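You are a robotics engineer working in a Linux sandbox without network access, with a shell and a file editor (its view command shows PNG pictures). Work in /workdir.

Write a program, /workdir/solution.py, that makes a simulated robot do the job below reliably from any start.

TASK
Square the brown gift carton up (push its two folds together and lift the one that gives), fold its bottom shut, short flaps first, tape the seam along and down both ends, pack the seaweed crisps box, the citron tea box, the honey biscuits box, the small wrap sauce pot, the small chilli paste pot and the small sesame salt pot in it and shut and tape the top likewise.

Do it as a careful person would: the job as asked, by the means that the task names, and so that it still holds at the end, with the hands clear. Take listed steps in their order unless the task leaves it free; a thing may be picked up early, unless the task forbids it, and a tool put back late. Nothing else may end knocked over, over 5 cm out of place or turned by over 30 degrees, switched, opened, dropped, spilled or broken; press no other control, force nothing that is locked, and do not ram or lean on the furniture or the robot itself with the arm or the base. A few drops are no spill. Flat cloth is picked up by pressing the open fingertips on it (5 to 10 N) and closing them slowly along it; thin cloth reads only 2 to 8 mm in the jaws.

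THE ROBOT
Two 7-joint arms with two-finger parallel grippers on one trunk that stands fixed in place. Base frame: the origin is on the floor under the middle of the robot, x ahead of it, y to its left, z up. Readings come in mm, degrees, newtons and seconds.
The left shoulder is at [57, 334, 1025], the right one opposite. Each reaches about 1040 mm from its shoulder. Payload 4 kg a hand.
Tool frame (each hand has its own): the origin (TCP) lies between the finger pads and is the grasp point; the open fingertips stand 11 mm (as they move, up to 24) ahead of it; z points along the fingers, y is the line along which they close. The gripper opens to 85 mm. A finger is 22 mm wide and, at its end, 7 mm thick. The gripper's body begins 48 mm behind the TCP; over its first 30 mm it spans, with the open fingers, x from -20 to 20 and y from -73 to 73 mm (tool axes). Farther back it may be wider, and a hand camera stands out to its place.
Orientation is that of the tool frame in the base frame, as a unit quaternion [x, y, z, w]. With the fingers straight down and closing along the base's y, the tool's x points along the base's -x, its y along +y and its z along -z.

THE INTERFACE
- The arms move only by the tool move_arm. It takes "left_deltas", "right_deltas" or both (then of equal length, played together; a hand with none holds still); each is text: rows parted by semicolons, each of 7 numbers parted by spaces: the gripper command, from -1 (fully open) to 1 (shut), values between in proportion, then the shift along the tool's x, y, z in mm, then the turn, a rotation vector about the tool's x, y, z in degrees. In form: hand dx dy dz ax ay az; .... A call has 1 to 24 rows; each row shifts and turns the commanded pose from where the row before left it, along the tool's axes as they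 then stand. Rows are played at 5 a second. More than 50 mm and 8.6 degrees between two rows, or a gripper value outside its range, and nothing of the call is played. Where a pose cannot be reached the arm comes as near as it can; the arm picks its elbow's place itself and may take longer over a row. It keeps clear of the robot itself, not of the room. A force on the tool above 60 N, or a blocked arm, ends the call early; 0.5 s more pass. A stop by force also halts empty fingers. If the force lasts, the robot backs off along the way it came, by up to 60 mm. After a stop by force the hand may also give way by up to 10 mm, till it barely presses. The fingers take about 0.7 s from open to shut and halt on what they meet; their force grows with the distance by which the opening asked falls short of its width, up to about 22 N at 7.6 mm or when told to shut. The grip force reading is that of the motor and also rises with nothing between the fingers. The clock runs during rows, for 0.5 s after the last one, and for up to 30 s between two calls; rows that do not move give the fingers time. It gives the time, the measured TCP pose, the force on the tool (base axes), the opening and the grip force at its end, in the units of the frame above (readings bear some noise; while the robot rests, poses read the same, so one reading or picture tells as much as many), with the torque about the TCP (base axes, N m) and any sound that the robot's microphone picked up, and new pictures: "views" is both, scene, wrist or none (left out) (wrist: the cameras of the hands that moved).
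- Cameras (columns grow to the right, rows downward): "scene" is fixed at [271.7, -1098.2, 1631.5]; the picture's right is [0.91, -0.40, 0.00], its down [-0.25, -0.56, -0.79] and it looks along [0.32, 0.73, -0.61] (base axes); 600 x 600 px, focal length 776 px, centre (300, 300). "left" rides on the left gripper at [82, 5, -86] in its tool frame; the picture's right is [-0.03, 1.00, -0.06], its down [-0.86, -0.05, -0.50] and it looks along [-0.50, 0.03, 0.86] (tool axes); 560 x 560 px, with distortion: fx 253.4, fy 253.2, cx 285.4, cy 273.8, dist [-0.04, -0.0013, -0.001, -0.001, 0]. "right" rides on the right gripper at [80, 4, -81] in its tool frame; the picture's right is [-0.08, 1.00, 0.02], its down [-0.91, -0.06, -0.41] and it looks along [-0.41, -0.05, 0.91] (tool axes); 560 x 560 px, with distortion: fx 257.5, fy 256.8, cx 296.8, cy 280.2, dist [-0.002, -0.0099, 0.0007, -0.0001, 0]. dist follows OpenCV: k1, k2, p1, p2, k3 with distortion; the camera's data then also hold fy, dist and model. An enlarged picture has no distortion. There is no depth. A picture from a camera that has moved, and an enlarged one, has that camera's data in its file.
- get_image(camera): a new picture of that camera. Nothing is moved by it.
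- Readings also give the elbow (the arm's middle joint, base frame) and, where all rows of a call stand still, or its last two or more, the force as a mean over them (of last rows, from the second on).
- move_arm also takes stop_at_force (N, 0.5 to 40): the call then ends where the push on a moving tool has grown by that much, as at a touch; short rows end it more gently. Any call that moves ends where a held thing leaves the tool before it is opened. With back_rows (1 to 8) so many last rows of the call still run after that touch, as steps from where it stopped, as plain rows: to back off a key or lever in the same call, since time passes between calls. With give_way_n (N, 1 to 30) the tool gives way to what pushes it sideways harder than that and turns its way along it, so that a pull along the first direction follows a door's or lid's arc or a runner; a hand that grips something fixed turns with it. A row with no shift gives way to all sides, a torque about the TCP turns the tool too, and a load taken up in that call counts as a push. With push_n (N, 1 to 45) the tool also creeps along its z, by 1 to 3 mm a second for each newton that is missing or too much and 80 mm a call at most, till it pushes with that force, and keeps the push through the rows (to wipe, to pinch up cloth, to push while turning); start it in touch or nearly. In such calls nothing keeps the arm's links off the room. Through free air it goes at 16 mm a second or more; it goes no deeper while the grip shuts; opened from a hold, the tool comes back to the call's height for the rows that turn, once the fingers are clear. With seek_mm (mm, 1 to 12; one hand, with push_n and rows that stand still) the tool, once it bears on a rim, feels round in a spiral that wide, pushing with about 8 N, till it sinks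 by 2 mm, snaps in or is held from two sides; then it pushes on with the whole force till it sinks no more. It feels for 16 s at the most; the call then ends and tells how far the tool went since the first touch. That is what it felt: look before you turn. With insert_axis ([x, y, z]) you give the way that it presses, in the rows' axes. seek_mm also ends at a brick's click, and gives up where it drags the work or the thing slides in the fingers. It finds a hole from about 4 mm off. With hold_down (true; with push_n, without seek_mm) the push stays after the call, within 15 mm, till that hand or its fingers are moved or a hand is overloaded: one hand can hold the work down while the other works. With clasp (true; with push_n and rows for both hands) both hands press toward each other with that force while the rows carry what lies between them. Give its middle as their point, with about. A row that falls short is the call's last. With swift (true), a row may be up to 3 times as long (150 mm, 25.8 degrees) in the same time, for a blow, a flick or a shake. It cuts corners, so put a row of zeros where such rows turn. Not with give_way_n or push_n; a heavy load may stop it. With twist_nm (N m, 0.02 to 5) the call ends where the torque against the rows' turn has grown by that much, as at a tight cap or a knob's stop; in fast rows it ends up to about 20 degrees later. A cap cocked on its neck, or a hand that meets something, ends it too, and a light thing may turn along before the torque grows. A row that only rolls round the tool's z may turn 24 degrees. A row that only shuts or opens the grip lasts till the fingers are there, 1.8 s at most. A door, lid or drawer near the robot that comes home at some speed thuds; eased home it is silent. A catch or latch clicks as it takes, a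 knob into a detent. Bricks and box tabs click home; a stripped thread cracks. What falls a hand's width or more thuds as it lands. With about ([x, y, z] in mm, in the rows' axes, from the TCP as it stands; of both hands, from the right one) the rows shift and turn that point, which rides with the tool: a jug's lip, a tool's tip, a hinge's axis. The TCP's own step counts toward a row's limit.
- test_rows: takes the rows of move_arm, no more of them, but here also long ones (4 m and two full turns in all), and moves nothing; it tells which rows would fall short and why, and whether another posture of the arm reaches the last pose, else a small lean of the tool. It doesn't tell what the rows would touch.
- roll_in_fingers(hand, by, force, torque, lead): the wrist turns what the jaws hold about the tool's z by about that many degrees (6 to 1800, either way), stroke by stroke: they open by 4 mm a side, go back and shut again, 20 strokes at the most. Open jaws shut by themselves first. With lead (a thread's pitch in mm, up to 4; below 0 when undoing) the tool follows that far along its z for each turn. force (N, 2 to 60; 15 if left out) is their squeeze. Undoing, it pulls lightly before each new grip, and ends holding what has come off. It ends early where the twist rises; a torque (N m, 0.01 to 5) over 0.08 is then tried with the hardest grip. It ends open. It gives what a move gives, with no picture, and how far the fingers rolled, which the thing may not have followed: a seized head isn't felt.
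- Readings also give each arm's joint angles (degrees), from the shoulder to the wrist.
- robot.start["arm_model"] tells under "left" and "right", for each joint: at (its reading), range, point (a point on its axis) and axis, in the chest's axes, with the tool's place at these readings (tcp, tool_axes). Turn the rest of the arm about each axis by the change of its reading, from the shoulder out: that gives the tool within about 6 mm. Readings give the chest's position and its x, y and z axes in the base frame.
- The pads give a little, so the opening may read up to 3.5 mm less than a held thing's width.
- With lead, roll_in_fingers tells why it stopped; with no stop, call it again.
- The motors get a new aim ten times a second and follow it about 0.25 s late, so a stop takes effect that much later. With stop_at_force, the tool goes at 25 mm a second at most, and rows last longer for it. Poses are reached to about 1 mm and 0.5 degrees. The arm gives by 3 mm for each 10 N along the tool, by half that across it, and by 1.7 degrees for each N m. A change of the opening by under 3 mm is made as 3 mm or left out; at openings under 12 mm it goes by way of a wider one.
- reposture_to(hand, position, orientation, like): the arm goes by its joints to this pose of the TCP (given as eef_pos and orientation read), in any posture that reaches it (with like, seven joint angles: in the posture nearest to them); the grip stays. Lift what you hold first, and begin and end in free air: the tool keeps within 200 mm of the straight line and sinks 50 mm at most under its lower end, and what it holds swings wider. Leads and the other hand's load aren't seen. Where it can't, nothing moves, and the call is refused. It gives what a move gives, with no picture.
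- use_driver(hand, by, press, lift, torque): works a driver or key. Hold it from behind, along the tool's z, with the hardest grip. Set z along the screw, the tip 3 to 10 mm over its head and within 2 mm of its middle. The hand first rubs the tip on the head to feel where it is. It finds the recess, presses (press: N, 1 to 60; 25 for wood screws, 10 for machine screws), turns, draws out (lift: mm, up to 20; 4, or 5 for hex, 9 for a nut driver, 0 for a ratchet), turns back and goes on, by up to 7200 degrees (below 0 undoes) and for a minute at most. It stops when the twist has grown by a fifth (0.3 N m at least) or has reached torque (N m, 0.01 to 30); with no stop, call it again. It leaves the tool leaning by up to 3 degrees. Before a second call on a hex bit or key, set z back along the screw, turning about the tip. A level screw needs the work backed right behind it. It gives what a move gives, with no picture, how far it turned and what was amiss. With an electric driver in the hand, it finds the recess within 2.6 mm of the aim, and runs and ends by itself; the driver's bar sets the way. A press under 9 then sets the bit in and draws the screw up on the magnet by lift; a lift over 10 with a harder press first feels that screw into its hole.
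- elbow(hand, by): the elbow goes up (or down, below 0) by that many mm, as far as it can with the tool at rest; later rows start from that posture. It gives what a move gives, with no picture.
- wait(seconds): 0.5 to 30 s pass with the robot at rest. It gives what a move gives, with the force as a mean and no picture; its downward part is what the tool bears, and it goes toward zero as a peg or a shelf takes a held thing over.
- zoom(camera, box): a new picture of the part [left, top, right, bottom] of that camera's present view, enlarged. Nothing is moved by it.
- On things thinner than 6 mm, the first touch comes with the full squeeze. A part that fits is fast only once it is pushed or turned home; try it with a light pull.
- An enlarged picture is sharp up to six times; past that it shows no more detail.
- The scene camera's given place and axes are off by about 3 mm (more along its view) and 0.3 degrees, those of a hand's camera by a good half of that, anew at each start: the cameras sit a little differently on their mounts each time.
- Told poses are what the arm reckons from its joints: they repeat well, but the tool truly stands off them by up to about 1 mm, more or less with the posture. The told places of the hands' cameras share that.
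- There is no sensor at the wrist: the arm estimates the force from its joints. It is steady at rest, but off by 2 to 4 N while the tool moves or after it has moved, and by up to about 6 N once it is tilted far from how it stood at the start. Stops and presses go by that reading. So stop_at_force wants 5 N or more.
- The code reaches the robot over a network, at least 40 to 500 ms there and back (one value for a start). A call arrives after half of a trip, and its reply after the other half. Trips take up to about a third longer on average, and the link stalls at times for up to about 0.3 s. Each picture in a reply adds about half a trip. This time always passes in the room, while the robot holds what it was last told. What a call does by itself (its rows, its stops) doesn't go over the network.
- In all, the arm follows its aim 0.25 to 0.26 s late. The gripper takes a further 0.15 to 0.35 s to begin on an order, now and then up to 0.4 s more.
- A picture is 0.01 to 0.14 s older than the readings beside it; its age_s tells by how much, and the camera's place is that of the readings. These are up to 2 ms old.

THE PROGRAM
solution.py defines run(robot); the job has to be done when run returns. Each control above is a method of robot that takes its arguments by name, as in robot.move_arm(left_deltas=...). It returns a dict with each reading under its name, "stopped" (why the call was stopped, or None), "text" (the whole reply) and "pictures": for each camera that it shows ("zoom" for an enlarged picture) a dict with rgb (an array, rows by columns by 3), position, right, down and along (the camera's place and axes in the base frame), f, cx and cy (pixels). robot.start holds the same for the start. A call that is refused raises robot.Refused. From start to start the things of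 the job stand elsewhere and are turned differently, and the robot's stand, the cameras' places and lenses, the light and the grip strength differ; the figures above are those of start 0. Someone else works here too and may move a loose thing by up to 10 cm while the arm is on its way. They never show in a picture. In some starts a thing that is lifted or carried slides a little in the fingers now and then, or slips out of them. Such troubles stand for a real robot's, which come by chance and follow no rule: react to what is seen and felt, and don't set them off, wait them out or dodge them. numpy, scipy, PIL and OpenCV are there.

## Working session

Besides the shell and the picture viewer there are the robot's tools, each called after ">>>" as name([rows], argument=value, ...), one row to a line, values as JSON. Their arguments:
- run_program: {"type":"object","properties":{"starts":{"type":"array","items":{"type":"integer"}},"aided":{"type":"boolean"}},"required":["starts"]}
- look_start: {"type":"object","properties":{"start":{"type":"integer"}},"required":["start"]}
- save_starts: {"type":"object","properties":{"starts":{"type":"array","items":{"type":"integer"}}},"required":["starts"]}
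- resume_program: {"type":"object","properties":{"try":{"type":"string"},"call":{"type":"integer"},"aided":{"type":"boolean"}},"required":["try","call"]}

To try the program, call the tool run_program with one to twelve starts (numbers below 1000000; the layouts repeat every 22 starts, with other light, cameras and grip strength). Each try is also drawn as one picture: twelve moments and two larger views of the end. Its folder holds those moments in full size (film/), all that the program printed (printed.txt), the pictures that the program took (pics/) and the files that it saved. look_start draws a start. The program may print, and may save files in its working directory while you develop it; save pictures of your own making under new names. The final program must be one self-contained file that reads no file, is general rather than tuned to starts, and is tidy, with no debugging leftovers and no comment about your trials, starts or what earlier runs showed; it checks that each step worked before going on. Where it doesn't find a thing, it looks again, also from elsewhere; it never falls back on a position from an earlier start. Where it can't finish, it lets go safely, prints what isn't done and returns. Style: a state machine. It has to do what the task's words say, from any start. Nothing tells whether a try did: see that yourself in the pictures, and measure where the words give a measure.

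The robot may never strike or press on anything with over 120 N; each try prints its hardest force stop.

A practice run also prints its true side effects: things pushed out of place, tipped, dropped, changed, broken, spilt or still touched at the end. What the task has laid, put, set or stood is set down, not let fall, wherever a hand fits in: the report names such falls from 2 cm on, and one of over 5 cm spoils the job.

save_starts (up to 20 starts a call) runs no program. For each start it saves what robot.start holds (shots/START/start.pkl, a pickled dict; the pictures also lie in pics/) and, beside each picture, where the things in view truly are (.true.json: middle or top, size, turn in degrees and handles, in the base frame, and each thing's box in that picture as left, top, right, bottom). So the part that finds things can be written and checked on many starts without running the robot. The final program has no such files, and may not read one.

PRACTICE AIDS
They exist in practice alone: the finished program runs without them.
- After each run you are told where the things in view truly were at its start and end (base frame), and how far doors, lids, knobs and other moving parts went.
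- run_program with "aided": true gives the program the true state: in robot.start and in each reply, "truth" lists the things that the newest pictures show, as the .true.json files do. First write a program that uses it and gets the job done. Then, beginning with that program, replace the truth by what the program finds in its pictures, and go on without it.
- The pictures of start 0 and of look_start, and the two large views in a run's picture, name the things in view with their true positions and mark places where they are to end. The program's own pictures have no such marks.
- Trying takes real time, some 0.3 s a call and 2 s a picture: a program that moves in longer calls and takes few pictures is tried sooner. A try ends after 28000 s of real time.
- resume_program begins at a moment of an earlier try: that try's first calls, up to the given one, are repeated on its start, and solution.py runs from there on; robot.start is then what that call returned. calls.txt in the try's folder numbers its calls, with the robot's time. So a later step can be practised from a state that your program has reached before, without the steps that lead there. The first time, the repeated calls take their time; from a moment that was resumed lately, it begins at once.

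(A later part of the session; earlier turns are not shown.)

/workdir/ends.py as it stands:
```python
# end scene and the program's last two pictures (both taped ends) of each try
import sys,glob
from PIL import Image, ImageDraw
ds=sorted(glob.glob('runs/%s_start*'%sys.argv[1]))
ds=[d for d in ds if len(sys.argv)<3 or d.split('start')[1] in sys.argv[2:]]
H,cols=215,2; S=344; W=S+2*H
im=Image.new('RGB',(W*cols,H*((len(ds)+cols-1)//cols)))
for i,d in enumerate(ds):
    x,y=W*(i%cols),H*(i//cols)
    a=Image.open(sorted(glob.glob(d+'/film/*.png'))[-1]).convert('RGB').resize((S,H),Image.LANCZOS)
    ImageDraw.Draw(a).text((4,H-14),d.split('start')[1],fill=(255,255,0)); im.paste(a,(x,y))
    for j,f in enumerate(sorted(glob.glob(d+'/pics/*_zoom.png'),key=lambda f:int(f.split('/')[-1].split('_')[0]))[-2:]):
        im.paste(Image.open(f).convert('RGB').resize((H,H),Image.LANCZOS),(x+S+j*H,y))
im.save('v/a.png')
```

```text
truly, at the start (base frame, mm): brown gift carton middle [685.0, -283.0, 745.0], turned -112.0 degrees; seaweed crisps box middle [799.0, 54.0, 765.0], turned 89.0 degrees; brown gift carton inside top [649.0, -269.0, 827.0], turned -112.0 degrees; citron tea box middle [715.0, 46.0, 765.0], turned -54.0 degrees; honey biscuits box middle [622.0, 28.0, 765.0], turned 100.0 degrees; small wrap sauce pot middle [713.0, -57.0, 765.0], turned -65.0 degrees; small chilli paste pot middle [641.0, -47.0, 765.0], turned 47.0 degrees; small sesame salt pot middle [797.0, -29.0, 765.0], turned -39.0 degrees; brown gift carton back bottom flap middle [546.0, -400.0, 755.0], turned to 0.0 degrees (shut 90.0, open 0.0); brown gift carton right bottom flap middle [540.0, -425.0, 748.0], turned to -0.0 degrees (shut 90.0, open 0.0); brown gift carton front bottom flap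 middle [605.0, -251.0, 745.0], turned to 0.0 degrees (shut 90.0, open 0.0); brown gift carton back wall middle [626.0, -432.0, 755.0], turned to 178.0 degrees (shut 90.0, open 0.0); brown gift carton left bottom flap middle [618.0, -230.0, 752.0], turned to 0.0 degrees (shut 90.0, open 0.0); brown gift carton left wall middle [695.0, -260.0, 752.0], turned to 2.0 degrees (shut 90.0, open 0.0); brown gift carton back top flap middle [706.0, -464.0, 755.0], turned to 0.0 degrees (shut 90.0, open 0.0); brown gift carton front top flap middle [766.0, -315.0, 745.0], turned to 0.0 degrees (shut 90.0, open 0.0)
truly, at the end (base frame, mm): brown gift carton middle [745.0, -322.0, 791.0], turned -93.0 degrees; seaweed crisps box middle [663.0, -382.0, 805.0], turned -3.0 degrees; brown gift carton inside top [664.0, -318.0, 751.0], turned -93.0 degrees; citron tea box middle [668.0, -261.0, 805.0], turned -3.0 degrees; honey biscuits box middle [665.0, -318.0, 801.0], turned 178.0 degrees; small wrap sauce pot middle [664.0, -321.0, 765.0], turned -144.0 degrees; small chilli paste pot middle [668.0, -261.0, 769.0], turned -6.0 degrees; brown gift carton right top flap middle [659.0, -387.0, 833.0], turned to 90.0 degrees (shut 90.0, open 0.0); brown gift carton back top flap middle [622.0, -322.0, 836.0], turned to 90.2 degrees (shut 90.0, open 0.0); brown gift carton right wall middle [659.0, -428.0, 791.0], turned to 88.0 degrees (shut 90.0, open 0.0); brown gift carton back wall middle [581.0, -320.0, 791.0], turned to 92.0 degrees (shut 90.0, open 0.0); brown gift carton front top flap middle [705.0, -320.0, 836.0], turned to 90.3 degrees (shut 90.0, open 0.0); red tape gun middle [655.0, -652.0, 772.0], turned -30.0 degrees; brown gift carton right bottom flap middle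 [659.0, -387.0, 749.0], turned to 89.7 degrees (shut 90.0, open 0.0); brown gift carton left top flap middle [668.0, -255.0, 833.0], turned to 90.0 degrees (shut 90.0, open 0.0); brown gift carton back bottom flap middle [622.0, -322.0, 745.0], turned to 90.0 degrees (shut 90.0, open 0.0)
truly, parts that move: brown gift carton back bottom flap turns from 90 (shut) to 0 (open) degrees: 0 at the start, 0 to 90.3 on the way, 90 at the end; brown gift carton right bottom flap turns from 90 (shut) to 0 (open) degrees: -0 at the start, -0 to 91.1 on the way, 89.7 at the end; brown gift carton front bottom flap turns from 90 (shut) to 0 (open) degrees: 0 at the start, -2.8 to 90.3 on the way, 90 at the end; brown gift carton back wall turns from 90 (shut) to 0 (open) degrees: 178 at the start, 45 to 178 on the way, 92 at the end; brown gift carton left bottom flap turns from 90 (shut) to 0 (open) degrees: 0 at the start, 0 to 91.4 on the way, 89.7 at the end; brown gift carton left wall turns from 90 (shut) to 0 (open) degrees: 2 at the start, 2 to 91 on the way, 88 at the end; brown gift carton back top flap turns from 90 (shut) to 0 (open) degrees: 0 at the start, -0.1 to 90.3 on the way, 90.2 at the end; brown gift carton front top flap turns from 90 (shut) to 0 (open) degrees: 0 at the start, -0.8 to 90.3 on the way, 90.3 at the end
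The carton is packed, shut and taped.

start 188: the program ran to its end; ended at 1370 s after 544 calls; force stops 0; side effects: none; picture: runs/108_start188/film.png
truly, at the start (base frame, mm): brown gift carton middle [654.0, -175.0, 739.0], turned -71.0 degrees; seaweed crisps box middle [630.0, 192.0, 759.0], turned 29.0 degrees; brown gift carton inside top [617.0, -188.0, 820.0], turned -71.0 degrees; citron tea box middle [643.0, 108.0, 759.0], turned -21.0 degrees; honey biscuits box middle [646.0, 34.0, 759.0], turned -4.0 degrees; small wrap sauce pot middle [554.0, 78.0, 759.0], turned -7.0 degrees; small chilli paste pot middle [536.0, 157.0, 759.0], turned 1.0 degrees; small sesame salt pot middle [564.0, 9.0, 759.0], turned 171.0 degrees; brown gift carton left bottom flap middle [568.0, -179.0, 745.0], turned to 0.0 degrees (shut 90.0, open 0.0); brown gift carton front bottom flap middle [573.0, -204.0, 739.0], turned to 0.0 degrees (shut 90.0, open 0.0); goods tray middle [600.0, 101.0, 743.0], turned -171.0 degrees; brown gift carton back bottom flap middle [625.0, -355.0, 748.0], turned to 0.0 degrees (shut 90.0, open 0.0); brown gift carton left wall middle [646.0, -152.0, 745.0], turned to 2.0 degrees (shut 90.0, open 0.0); brown gift carton right bottom flap middle [637.0, -377.0, 741.0], turned to -0.0 degrees (shut 90.0, open 0.0); brown gift carton back wall middle [707.0, -326.0, 748.0], turned to 178.0 degrees (shut 90.0, open 0.0); brown gift carton left top flap middle [724.0, -125.0, 745.0], turned to 0.0 degrees (shut 90.0, open 0.0)
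truly, at the end (base frame, mm): brown gift carton middle [730.0, -249.0, 784.0], turned -91.0 degrees; seaweed crisps box middle [647.0, -305.0, 798.0], turned -1.0 degrees; brown gift carton inside top [648.0, -247.0, 745.0], turned -91.0 degrees; citron tea box middle [649.0, -190.0, 798.0], turned -1.0 degrees; honey biscuits box middle [648.0, -249.0, 794.0], turned -2.0 degrees; small wrap sauce pot middle [650.0, -189.0, 762.0], turned 86.0 degrees; small chilli paste pot middle [648.0, -309.0, 762.0], turned -98.0 degrees; small sesame salt pot middle [648.0, -250.0, 758.0], turned 172.0 degrees; brown gift carton right top flap middle [645.0, -316.0, 826.0], turned to 90.0 degrees (shut 90.0, open 0.0); brown gift carton right wall middle [646.0, -357.0, 784.0], turned to 87.9 degrees (shut 90.0, open 0.0); brown gift carton back top flap middle [607.0, -252.0, 830.0], turned to 90.3 degrees (shut 90.0, open 0.0); brown gift carton back wall middle [566.0, -251.0, 784.0], turned to 92.1 degrees (shut 90.0, open 0.0)
truly, parts that move: brown gift carton left bottom flap turns from 90 (shut) to 0 (open) degrees: 0 at the start, 0 to 93.9 on the way, 89.7 at the end; brown gift carton front bottom flap turns from 90 (shut) to 0 (open) degrees: 0 at the start, -0.7 to 90.3 on the way, 90 at the end; brown gift carton back bottom flap turns from 90 (shut) to 0 (open) degrees: 0 at the start, 0 to 90.3 on the way, 90 at the end; brown gift carton left wall turns from 90 (shut) to 0 (open) degrees: 2 at the start, 2 to 91 on the way, 87.9 at the end; brown gift carton right bottom flap turns from 90 (shut) to 0 (open) degrees: -0 at the start, -0 to 91.8 on the way, 89.7 at the end; brown gift carton back wall turns from 90 (shut) to 0 (open) degrees: 178 at the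 start, 45 to 178 on the way, 92.1 at the end; brown gift carton left top flap turns from 90 (shut) to 0 (open) degrees: 0 at the start, 0 to 92.7 on the way, 90 at the end; brown gift carton back top flap turns from 90 (shut) to 0 (open) degrees: 0 at the start, 0 to 90.3 on the way, 90.3 at the end
Trouble in pack: the pot is not where it was
The carton is packed, shut and taped.

start 189: the program ran to its end; ended at 1168 s after 513 calls; force stops 0; side effects: none; picture: runs/108_start189/film.png
truly, at the start (base frame, mm): brown gift carton middle [646.0, -16.0, 739.0], turned -79.0 degrees; seaweed crisps box middle [583.0, 181.0, 759.0], turned 112.0 degrees; brown gift carton inside top [607.0, -24.0, 820.0], turned -79.0 degrees; citron tea box middle [748.0, 171.0, 759.0], turned -89.0 degrees; honey biscuits box middle [648.0, 179.0, 759.0], turned 108.0 degrees; small wrap sauce pot middle [592.0, 265.0, 759.0], turned 16.0 degrees; small chilli paste pot middle [762.0, 264.0, 759.0], turned 179.0 degrees; small sesame salt pot middle [686.0, 263.0, 759.0], turned -40.0 degrees; brown gift carton back bottom flap middle [592.0, -189.0, 748.0], turned to 0.0 degrees (shut 90.0, open 0.0); brown gift carton right bottom flap middle [600.0, -213.0, 741.0], turned to -0.0 degrees (shut 90.0, open 0.0); brown gift carton front bottom flap middle [561.0, -33.0, 739.0], turned to 0.0 degrees (shut 90.0, open 0.0); brown gift carton left bottom flap middle [560.0, -7.0, 745.0], turned to 0.0 degrees (shut 90.0, open 0.0); brown gift carton back wall middle [676.0, -173.0, 748.0], turned to 178.0 degrees (shut 90.0, open 0.0); brown gift carton right wall middle [681.0, -198.0, 741.0], turned to 2.0 degrees (shut 90.0, open 0.0); brown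 gift carton left wall middle [641.0, 9.0, 745.0], turned to 2.0 degrees (shut 90.0, open 0.0); goods tray middle [671.0, 217.0, 743.0], turned 84.0 degrees
truly, at the end (base frame, mm): brown gift carton middle [741.0, -60.0, 784.0], turned -82.0 degrees; seaweed crisps box middle [668.0, -131.0, 798.0], turned 7.0 degrees; citron tea box middle [660.0, -75.0, 794.0], turned -171.0 degrees; honey biscuits box middle [652.0, -14.0, 798.0], turned -173.0 degrees; small wrap sauce pot middle [652.0, -11.0, 762.0], turned 80.0 degrees; small chilli paste pot middle [669.0, -132.0, 762.0], turned 120.0 degrees; small sesame salt pot middle [660.0, -74.0, 758.0], turned 34.0 degrees
truly, parts that move: brown gift carton back bottom flap turns from 90 (shut) to 0 (open) degrees: 0 at the start, 0 to 90.3 on the way, 90 at the end; brown gift carton right bottom flap turns from 90 (shut) to 0 (open) degrees: -0 at the start, -0 to 90.9 on the way, 89.7 at the end; brown gift carton front bottom flap turns from 90 (shut) to 0 (open) degrees: 0 at the start, -0.5 to 90.3 on the way, 90 at the end; brown gift carton left bottom flap turns from 90 (shut) to 0 (open) degrees: 0 at the start, 0 to 91.3 on the way, 89.7 at the end; brown gift carton back wall turns from 90 (shut) to 0 (open) degrees: 178 at the start, 45 to 178 on the way, 92.1 at the end; brown gift carton right wall turns from 90 (shut) to 0 (open) degrees: 2 at the start, 2 to 135 on the way, 87.9 at the end; brown gift carton left wall turns from 90 (shut) to 0 (open) degrees: 2 at the start, 2 to 90.7 on the way, 87.9 at the end; brown gift carton back top flap turns from 90 (shut) to 0 (open) degrees: 0 at the start, 0 to 90.3 on the way, 90.3 at the end
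Trouble in take_gun: the tape gun is not where it was
The carton is packed, shut and taped.
```

```bash
cd /workdir && python3 ends.py 108 && ls runs 2>/dev/null | tail -15; ls; wc -l src/*.py solution.py
```

```text
107_start179
107_start190
107_start191
108_start161
108_start180
108_start181
108_start182
108_start183
108_start184
108_start185
108_start186
108_start187
108_start188
108_start189
108_start191
__pycache__
br.sh
bs.sh
build.py
cf.py
conf.py
conf.txt
cp.py
cs.py
ct.py
db.pkl
db.py
dev.py
dl.sh
dp.py
dp.sh
dry.py
drystubs.py
dt.py
e1.py
ed.py
ends.py
fg.py
fmap.py
fs.py
gf.py
gt.py
gz.py
harness.py
last.sh
lg.sh
lib.py
mont.py
nips.py
os.py
ph.py
pics
pk.py
plan.py
pw.py
py
refit.py
runs
rz.py
sealed.py
sh1.py
shots
sol_v12a.py
sol_v13a.py
sol_v14a.py
sol_v14b.py
sol_v15a.py
sol_v15b.py
solution.py
src
src_bak10
src_bak11
src_bak13
src_bak14
src_bak15
src_bak9
start0
t1.py
t2.py
tab.py
tc.py
tl.py
top.py
toproll.py
tp.py
tw.py
v
w_000.pkl
wg.py
why.py
zs.py
   140 src/a_base.py
   411 src/b_robot.py
   178 src/c_sight.py
   408 src/d_things.py
   227 src/e_bench.py
   801 src/f_job.py
  2164 solution.py
  4329 total
```

View /workdir/v/a.png

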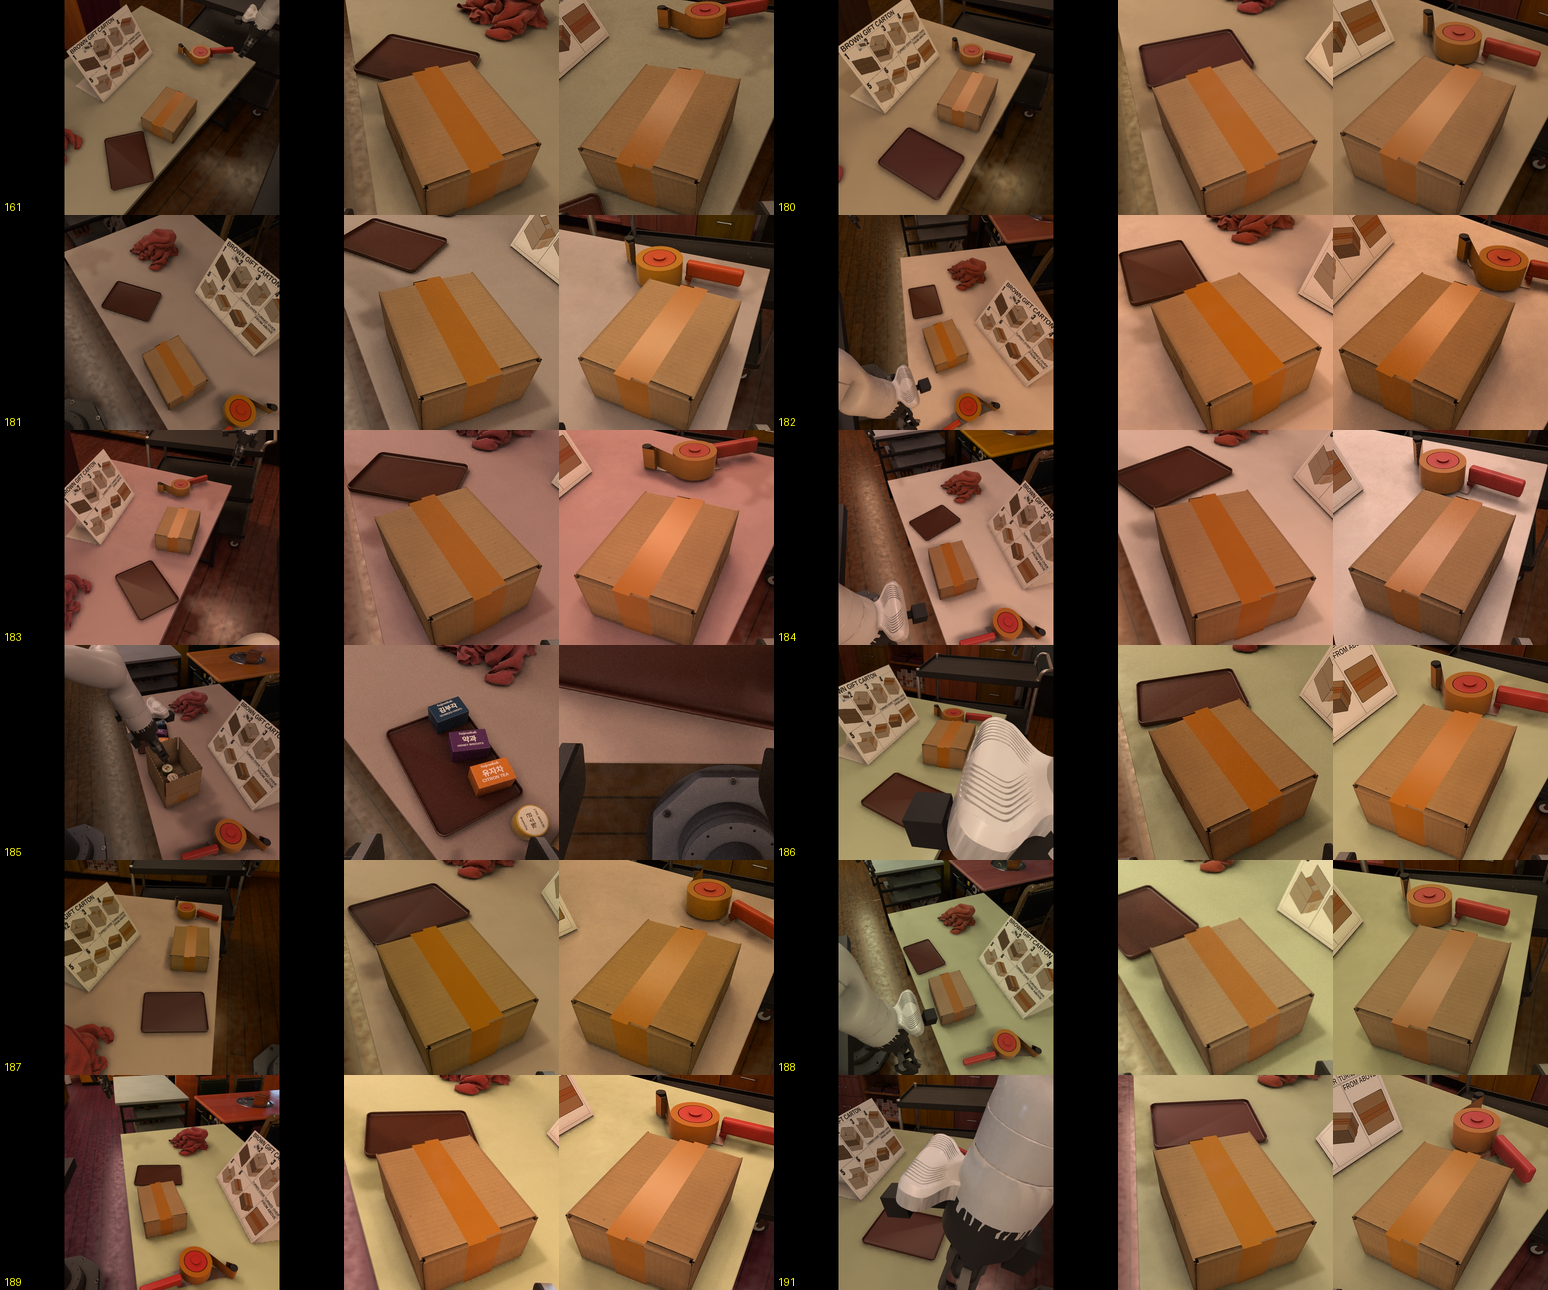

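```bash
cd /workdir && cat src/d_things.py
```

```text
# ---------------------------------------------------------------- the things

CARD, FLAP = 3.5, 81
SHORT_FLAPS, LONG_FLAPS = ('left', 'right'), ('near', 'far')


class Table(Thing):
    """The table: its foot point lies on the front edge of its top, and x points inward."""
    NAME, BLUR = 'table', 4
    ends = ()

    def shape(self):
        """Beyond either end of the work, other furniture may rise above the top."""
        return [block((400, 0, -40), (800, 2400, 80))] + [block((200, y + 400 * np.sign(y), 0), (1600, 800, 440)) for y in self.ends]

    def screens(self):
        return []

    def edges(self):
        return line((0, -400, 0), (0, 550, 0), spacing=6)


class Tray(Thing):
    NAME, RADIUS, BLUR = 'tray', 170, 8

    def shape(self):
        return [block((0, 0, 2), (180, 250, 4))] + [block((87 * s, 0, 6), (6, 250, 12)) for s in (-1, 1)] + \
               [block((0, 122 * s, 6), (180, 6, 12)) for s in (-1, 1)]

    def screens(self):
        return []

    def edges(self):
        return np.vstack([line((90 * s, -110, 12), (90 * s, 110, 12)) for s in (-1, 1)] +
                         [line((-75, 125 * s, 12), (75, 125 * s, 12)) for s in (-1, 1)])


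class Sign(Thing):
    """The instruction board behind the work: x runs along its lower edge, y away from its reader."""
    NAME, BLUR, SLOPE = 'instruction board', 8, turn(X, -26)

    def shape(self):
        return [block(self.SLOPE @ (0, 40, 150), (425, 80, 300), self.SLOPE)]

    def screens(self):
        return []

    def edges(self):
        rules = [line((x, 0, 0), (x, 0, 0) + self.SLOPE @ (0, 0, 120)) for x in (-209, -103, 0, 103, 209)]
        return np.vstack(rules + [line((-210, 0, 1), (210, 0, 1), spacing=6)])


class Gun(Thing):
    """The tape gun on its side: x runs from its handle to its nose."""
    NAME, RADIUS, BLUR = 'tape gun', 170, 7
    ROLLER, ROLLER_RADIUS = np.array([141.5, -50.5, 32.0]), 12

    def shape(self):
        roll = [block((36, 10, 29), (105, 44, 58), turn(UP, yaw)) for yaw in (0, 45, 90, 135)]
        return roll + [block((-88, -16.5, 29), (130, 22, 34)), block((112, -32, 29), (84, 62, 58)),
                       block((-20, -17, 2), (56, 50, 4))]

    def middle(self):
        return self.at(0, 0, 40)

    @staticmethod
    def grip(tilt):
        """The pose of a hand on the handle, in the gun's own frame; its camera looks along the handle.

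        The fingertips rest on the base plate and against the roll, or the gun's weight would turn it in a weak grip.
        """
        axes = leaning(-X, tilt, 180)
        ahead, _, below = np.abs(axes) @ (11, 0, fingertip(22))
        return np.array([-16 - ahead, -16.5, 4 + below]), axes

    @staticmethod
    def seen_grip(view, pose, grip):
        """The grip as the hand's camera shows it: the gun's weight turns it in the fingers, and it may slide."""
        sides = np.vstack([line(*[(x - 170, y, 38.5) for x in np.geomspace(30, 135, 21)]) for y in (-27.5, -5.5)])
        ends = [line((x, y, z), (x, y + 11, z), spacing=1) for x, y, z in ((-153, -22, 22), (-23, -22, 44), (-38, 10, 0))]
        edges = np.vstack([sides, *ends, circle((36, 10, 5), 52.5, 2)[50:75]])
        points = edges[:, :3] - grip[0]
        inward = -np.sign(points) * Y * (np.arange(len(edges)) < len(sides))[:, None]
        red = np.clip(2 * np.log((view.rgb[..., 0] + 5) / (view.rgb[..., 1] + 5)), 0.6, 1.8)
        slips = np.array(list(product(steps(-4, 14, 3), (1,), steps(-6, 2, 2), (0,), steps(-14, 14, 1), (-1, 0, 1))))
        nudges = np.array(list(product(*[{0, -size, size} for size in (1, 0.7, 1, 0, 0.6, 0.4)])))
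        to_base = grip[1] @ pose[1].T
        for blur in np.geomspace(1.2, 0.25, 7):
            spins = Rotation.from_rotvec(np.radians(slips[:, 3:])).as_matrix().transpose(0, 2, 1)
            inside, rim, outside = (pose[0] + ((points + s * blur * inward) @ spins + slips[:, None, :3]) @ to_base for s in (1, 0, -1))
            scores = view.read(red, inside) - view.read(red, outside) + view.match(rim, edges[:, 3:] @ spins @ to_base, blur)
            scores = scores.mean(1) - 0.006 * norm(slips)
            slip, spin = slips[scores.argmax()], spins[scores.argmax()]
            slips = np.vstack(slips[np.argsort(-scores)[:int(25 * blur)], None] + blur * nudges)
        Gun.note = slip, scores.max(), rim[scores.argmax()]
        if scores.max() < 0.35 or abs(slip[4]) > 12:
            raise Trouble('the tape gun has turned too far in the fingers')
        return grip[0] - spin @ slip[:3], spin @ grip[1]

    def way_down(self, grip, cant, short=False):
        """The way to that pose, or to just behind it; for more reach, the hand may cant sideways a little."""
        pose = self.at(*grip[0] + short * np.array([-6, 0, 4])), self.axes @ turn(X, cant) @ grip[1]
        return [shifted(pose, (110 if short else 70) * UP), pose]

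    def balls(self):
        """They leave room for the nose to droop."""
        rim = [(*((36, 10, z) + 38 * heading(a)), 15) for a in range(0, 360, 30) for z in (15, 43)]
        nose = [(x, y, z, 12) for x, y in (self.ROLLER[:2], (120, -30), (98, -30)) for z in (-35, -12, 12, 46)]
        return np.array(rim + nose + [(x, -16.5, 29, 17) for x in (-140, -115, -90, -65)])

    def screens(self):
        return []

    def edges(self):
        handle = line((-151, -27, 43), (-25, -27, 43), (-25, -6, 43), (-151, -6, 43), (-151, -27, 43), spacing=5)
        return np.vstack([handle, circle((36, 10, 55), 52.5), circle((36, 10, 55), 37), circle((141.5, -50.5, 57), 12, 4)])


class FallenGun(Gun):
    """The gun in whatever way it has come to rest."""
    HANDLE, SURE = block((-88, -16.5, 29), (126, 21, 30)), 0.19
    axes = np.eye(3)

    def hold(self, side, tilt, roll):
        """The pose of a hand that comes at the handle from any side."""
        return backed((self.at(-66, -16.5, 29), self.axes @ turn(X, side) @ leaning(-X, tilt, roll)), 10)

    def edges(self):
        rims = [circle((x, y, z), radius, 9) for x, y, radius in ((36, 10, 52.5), (141.5, -50.5, 12)) for z in (5, 55)]
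        plate = line((139, -56, 0), (100, -45, 0), (-38, -33, 0), (-38, 25, 0), (68, 25, 0), (146, -46, 0), spacing=11)
        return np.vstack([outline(self.HANDLE, 18), *rims, circle((36, 10, 55), 37, 9), plate])

    def rate_poses(self, views, edges, floor, centres, rotations, blur):
        """For each pose of the handle, how well its red outline and the gun's edges show in the views.

        Only the handle may dip below the table's top, over an edge.
        """
        spins, total = rotations.transpose(0, 2, 1), 0
        points, directions = centres[:, None] + (edges[:, :3] - self.HANDLE.centre) @ spins, edges[:, 3:] @ spins
        rim = np.array([(x, y, 0, y) for x in steps(-0.9, 0.9, 0.3) for y in (-1, 1)] + [(x, 0, x, 0) for x in (-1, -1, -1, 1)])
        for view in views:
            ray = unit(centres[:, None] - view.eye)
            side = np.cross(spins[:, :1], ray)
            ways = np.hstack([spins[:, :1], unit(side)])
            half = (np.abs(ways @ rotations) @ self.HANDLE.half)[:, None]
            inside, outside = (centres[:, None] + (rim[:, :2] * half + s * (1.5 * blur + 2) * rim[:, 2:] * (2, 1)) @ ways for s in (-1, 1))
            total += 0.2 * ((view.read(view.red, inside) - view.read(view.red, outside)) * norm(side)).mean(1)
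            total += (view.match(points, directions, blur) * norm(np.cross(directions, ray))).mean(1)
        return total / len(views) - 0.003 * np.maximum(floor - blur - points[:, edges[:, 0] > -45, 2].min(1), 0)

    def search(self, views, reach, floor, random):
        """Climb from many poses that put the handle on something red, and drop the poorer ones along the way."""
        edges, spots = self.edges(), self.middle() + random.uniform(-reach, reach, (300, 1000, 3))
        spots[..., 2] = floor + random.uniform(10, 330, spots.shape[:2])
        redness = sum(view.read(view.red, spots) for view in views)
        centres = np.repeat(spots.reshape(-1, 3)[np.argsort(-redness, None)[:200]], 50, 0)
        rotations = Rotation.from_quat(random.normal(size=(len(centres), 4))).as_matrix()
        for blur, count in zip(np.geomspace(7, 0.8, 7), (400, 300, 150, 60, 30, 20, 10)):
            scores = self.rate_poses(views, edges, floor, centres, rotations, blur)
            keep = np.argsort(-scores)[:count]
            centres, rotations, scores = centres[keep], rotations[keep], scores[keep]
            for attempt in range(80):
                change = blur * random.laplace(size=(count, 6)) * random.integers(0, 2, (count, 6))
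                spins = Rotation.from_rotvec(change[:, 3:] * (0.03 if attempt % 4 else 0.6, 0.01, 0.01)).as_matrix()
                tried = centres + 0.5 * (rotations @ change[:, :3, None])[..., 0], rotations @ spins
                rated = self.rate_poses(views, edges, floor, *tried, blur)
                better = rated > scores
                centres[better], rotations[better], scores[better] = tried[0][better], tried[1][better], rated[better]
        self.axes, self.score = rotations[scores.argmax()], scores.max()
        self.foot, self.yaw = centres[scores.argmax()] - self.axes @ self.HANDLE.centre, yaw_of(self.axes[:, 0])


class Good(Thing):
    """One of the six goods. A grip is a width and the yaws toward which the hand may lean with it.

    A lie is a turn of its body and the height of its middle; the first is upright, the others come of a fall.
    """
    BLUR, HEIGHT = 3, 36

    def __init__(self, foot, yaw, lie=0):
        super().__init__(foot, yaw)
        self.lie = lie

    def body(self):
        axes, height = self.LIES[self.lie]
        return height * UP - axes[:, 2] * self.HEIGHT / 2, axes

    def shape(self):
        return placed(self.SOLIDS, *self.body())

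    def balls(self):
        return carried(self.BALLS, *self.body())

    def grasp(self, azimuth, tilt):
        origin, axes = self.body()
        return self.at(*origin + 31 * axes[:, 2]), self.axes @ axes @ leaning(heading(azimuth), tilt)

    def lettering(self, views):
        """Above zero if the views show print on what is taken for its top, below zero if they show none."""
        origin, axes = self.body()
        points = np.array([self.at(*origin + axes @ (x, y, self.HEIGHT)) for x, y in product(steps(-14, 14, 1.5), repeat=2)])
        facing = [view for view in views if unit(view.eye - self.foot) @ self.axes @ axes[:, 2] > 0.3]
        return sum(norm(view.read(view.maps[0], points)).mean() - 0.2 for view in facing)

    def refine(self, views):
        """Of the two ends of a good that lies tipped over, the printed one is its top."""
        if self.lie and type(self)(self.foot, self.yaw + 180, self.lie).lettering(views) > self.lettering(views):
            self.yaw += 180


class Box(Good):
    NAME, RADIUS, SWING, SURE = 'box', 70, 90, 0.44
    SOLIDS = [block((0, 0, 18), (72, 46, 36))]
    BALLS = np.array(list(product((-29, 0, 29), (-16, 16), (9, 27), (9,))), float)
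    GRIPS = (46, (0, 180)), (72, (90, 270))
    LIES = (np.eye(3), 18), (turn(X, 90), 23), (turn(X, 90) @ turn(UP, 90), 36)

    def edges(self):
        edges = outline(self.shape()[0], 3)
        return edges[edges[:, 2] > edges[:, 2].max() - 1]


class Pot(Good):
    NAME, RADIUS, SURE = 'pot', 60, 0.38
    SOLIDS = [block((0, 0, 18), (53, 14, 36), turn(UP, yaw)) for yaw in range(0, 180, 45)]
    BALLS = np.array([(*(18 * heading(yaw) + z * UP), 9) for yaw in range(0, 360, 45) for z in (9, 27)])
    GRIPS = ((54, range(0, 360, 18)),)
    LIES = (np.eye(3), 18), (turn(X, 90), 27)
    RIMS = (0, 25), (36, 27)

    @property
    def SWING(self):
        return 180 * self.lie

    def edges(self):
        origin, axes = self.body()
        rims = np.vstack([circle(z * UP, radius, spacing=3) for z, radius in self.RIMS])
        rims = np.hstack([origin + rims[:, :3] @ axes.T, rims[:, 3:] @ axes.T])
        return rims[rims[:, 2] > 24]

    def refine(self, views):
        """Any straight edge may pass for one rim of a lying pot, so both have to be seen, and well."""
        super().refine(views)
        if self.lie:
            part, place = deepcopy(self), np.append(self.foot, self.yaw)[None]
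            for rim in self.RIMS:
                part.RIMS = (rim,)
                self.score = min(self.score, 2 * part.rate(views, place, 1)[0])
            self.score *= 0.85


class FlatCarton(Thing):
    """The folded carton: x runs from its left fold to its right one, y toward its top flaps."""
    NAME, RADIUS, BLUR = 'flat carton', 230, 8

    def shape(self):
        return [block((0, 0, 6), (370, 252, 12))]

    def screens(self):
        return []

    def edges(self):
        parts = [line((-185, -42, 6), (-185, 42, 6)), line((185, -45, 12), (185, 45, 12))]
        for s in (-1, 1):
            parts.append(line((-182.5, 45 * s, 7), (-182.5, 123 * s, 7), (-27.5, 123 * s, 12.5), (-27.5, 45 * s, 12.5)))
            parts.append(line((-22.5, 47 * s, 12.5), (-22.5, 126.5 * s, 12.5), (182.5, 126.5 * s, 12.5), (182.5, 47 * s, 12.5)))
        return np.vstack(parts)

    def opened(self, corner):
        """The carton as it would lie if it were opened to this angle, its lowest wall staying put."""
        return Carton(self.at(80 * cosd(corner) - 80, 0, 0), self.yaw, corner)


class SlackCarton(FlatCarton):
    """A carton that stands only a little open, to be pressed down and handled like a flat one."""

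    def __init__(self, carton):
        super().__init__(carton.flat().foot, carton.yaw)
        self.body = FlatCarton((0, 0, 0), 0).opened(carton.angle['corner'])

    def shape(self):
        return self.body.solids()

    def screens(self):
        return self.solids()

    def edges(self):
        return self.body.edges() + (*self.body.foot, 0, 0, 0)


class Carton(Thing):
    """The opened carton: x runs from its left wall to its right one.

    It stands with its working end up, or lies with that end toward the robot. Its angles are that of its
    corners and those of the flaps at the working end (0 is open, 90 shut); sealed says that this end has
    been taped, floored that the other one has.
    """
    NAME, RADIUS, SURE = 'carton', 190, 0.22

    def __init__(self, foot, yaw, corner=90, lying=True, floored=False):
        super().__init__(foot, yaw)
        self.lying, self.floored, self.sealed = lying, floored, False
        self.angle = dict.fromkeys(SHORT_FLAPS + LONG_FLAPS, 0)
        self.angle['corner'] = corner

    def flat(self):
        return FlatCarton(self.at(80 - 80 * cosd(self.angle['corner']), 0, 0), self.yaw)

    def height(self):
        """Height of the middle of the four walls."""
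        if self.lying:
            return 80 * sind(self.angle['corner']) + CARD
        return 47 if self.floored else 126

    def middle(self):
        return self.at(0, 0, self.height())

    def top(self, x=0, y=0, z=0):
        """A point measured from the middle of the standing carton's shut upper end."""
        return self.at(x, y, self.height() + 47 + z)

    def slot(self, number):
        """A good at its place in the carton: a row of pots, and a row of boxes on top of them."""
        layer, index = divmod(number, 3)
        kind, spacing = ((Pot, 61), (Box, 60))[layer]
        return kind(self.at((0, -1, 1)[index] * spacing, 0, (1, 2, 2)[index] * CARD + layer * Pot.HEIGHT), self.yaw + 90)

    def wall(self, side):
        """Middle, outward normal, length and height of a wall, measured from the middle of the four."""
        across, sign = heading(self.angle['corner']), 1 if side in ('right', 'far') else -1
        if side in SHORT_FLAPS:
            normal = sign * np.array([across[1], -across[0], 0])
            return sign * 105 * X + normal * CARD / 2, normal, 160, 83.2
        return sign * (80 * across + Y * CARD / 2), sign * Y, 210, 90.6

    def on_flap(self, side, angle, radius):
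        """A point on the middle line of an upper flap's outer face, and the way that folds the flap."""
        middle, normal, _, height = self.wall(side)
        out, face = UP * cosd(angle) - normal * sind(angle), normal * cosd(angle) + UP * sind(angle)
        return self.middle() + self.axes @ (middle + UP * height / 2 + radius * out + face * CARD / 2), -self.axes @ face

    def panels(self, side):
        """A wall, its flap at the working end and its flap at the other end."""
        middle, normal, length, height = self.wall(side)
        along = np.array([-normal[1], normal[0], 0])
        solids = [block(middle, (CARD, length, height), np.column_stack([normal, along, UP]))]
        for end, angle in ((UP, self.angle[side]), (-UP, 90 * self.floored)):
            out, face = end * cosd(angle) - normal * sind(angle), normal * cosd(angle) + end * sind(angle)
            solids.append(block(middle + end * height / 2 + out * FLAP / 2, (CARD, length - 5, FLAP), np.column_stack([face, along, out])))
        return placed(solids, self.height() * UP, np.column_stack([X, UP, -Y]) if self.lying else np.eye(3))

    def shape(self):
        return [solid for side in SHORT_FLAPS + LONG_FLAPS for solid in self.panels(side)]

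    def edges(self):
        """The edges of the panels, but for creases that lie too flat to show."""
        if self.sealed:
            top, across = (self.height() + 47) * UP, heading(self.angle['corner'])
            corners = np.array([107 * x * X + 82 * y * across for x, y in ((1, 1), (1, -1), (-1, -1), (-1, 1), (1, 1))])
            return np.vstack([line(*corners * 1.016), line(*corners + top), *[line(p * 1.01, p * 1.01 + top) for p in corners[1:]],
                              *[line(top + (-108, y, 1), top + (108, y, 1)) for y in (-25, 25)]])
        parts = []
        for side in SHORT_FLAPS + LONG_FLAPS:
            wall, *flaps = self.panels(side)
            edges = outline(wall, 13)
            height = (edges[:, :3] - wall.centre) @ wall.axes[:, 2] / wall.half[2]
            parts.append(edges[((height < 0.99) | (self.angle[side] > 25)) & ((height > -0.99) | self.floored)])
            for flap in flaps:
                edges = outline(flap)
                parts.append(edges[(edges[:, :3] - flap.centre) @ flap.axes[:, 2] > 1 - FLAP / 2])
        return np.vstack(parts)

    def sides(self, *sides):
        return placed([solid for side in sides for solid in self.panels(side)], self.foot, self.axes)

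    def balls(self):
        points = np.vstack([outline(solid, 38) for solid in self.shape()])[::4, :3]
        return np.column_stack([points, np.full(len(points), CARD)])

    def refine(self, views):
        for swing in (15, 4, 2):
            self.tune(views, 'corner', self.angle['corner'] + np.linspace(-swing, swing, 9), max(swing / 5, 1))
            for side in SHORT_FLAPS + LONG_FLAPS:
                if self.angle[side] < 85:
                    step = swing / 2 if self.angle[side] > 12 else min(swing / 2, 2)
                    self.tune(views, side, self.angle[side] + step * np.array([0, -1, 1, -2, 2]), max(step / 3, 1.2))
            self.settle(views, (max(swing / 5, 1), 1))

    def tape_contrast(self, views):
        """For spots along the seam and down both ends, how much they differ in colour from the card on either side."""
        spots = [((x, 0), (8, 0), UP) for x in steps(-92, 92, 21)]
        spots += [((108.5 * s, -depth), (0, 2), s * self.axes[:, 0]) for s in (-1, 1) for depth in (14, 30, 50)]
        for middle, spread, normal in spots:
            rows, contrasts = np.linspace(np.subtract(middle, spread), np.add(middle, spread), 7), [0]
            points = np.array([[self.top(x, y + dy, z) for x, z in rows for dy in steps(-10, 10, 2)] for y in (0, -43, 43)])
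            for view in views:
                if unit(view.eye - points[0, 0]) @ normal > 0.15:
                    colours = np.median(np.log(view.read(view.rgb, points) + 5), 1)
                    contrasts.append(norm(colours[1:] - colours[0]).min())
            yield max(contrasts)

    def let_go(self):
        """Flaps that nothing holds spring back by about half; short ones stay down under a long one."""
        covered = max(self.angle[side] for side in LONG_FLAPS) > 25
        for side in () if self.sealed else LONG_FLAPS if covered else SHORT_FLAPS:
            self.angle[side] *= 0.58 if self.angle[side] > 59 else 1
```

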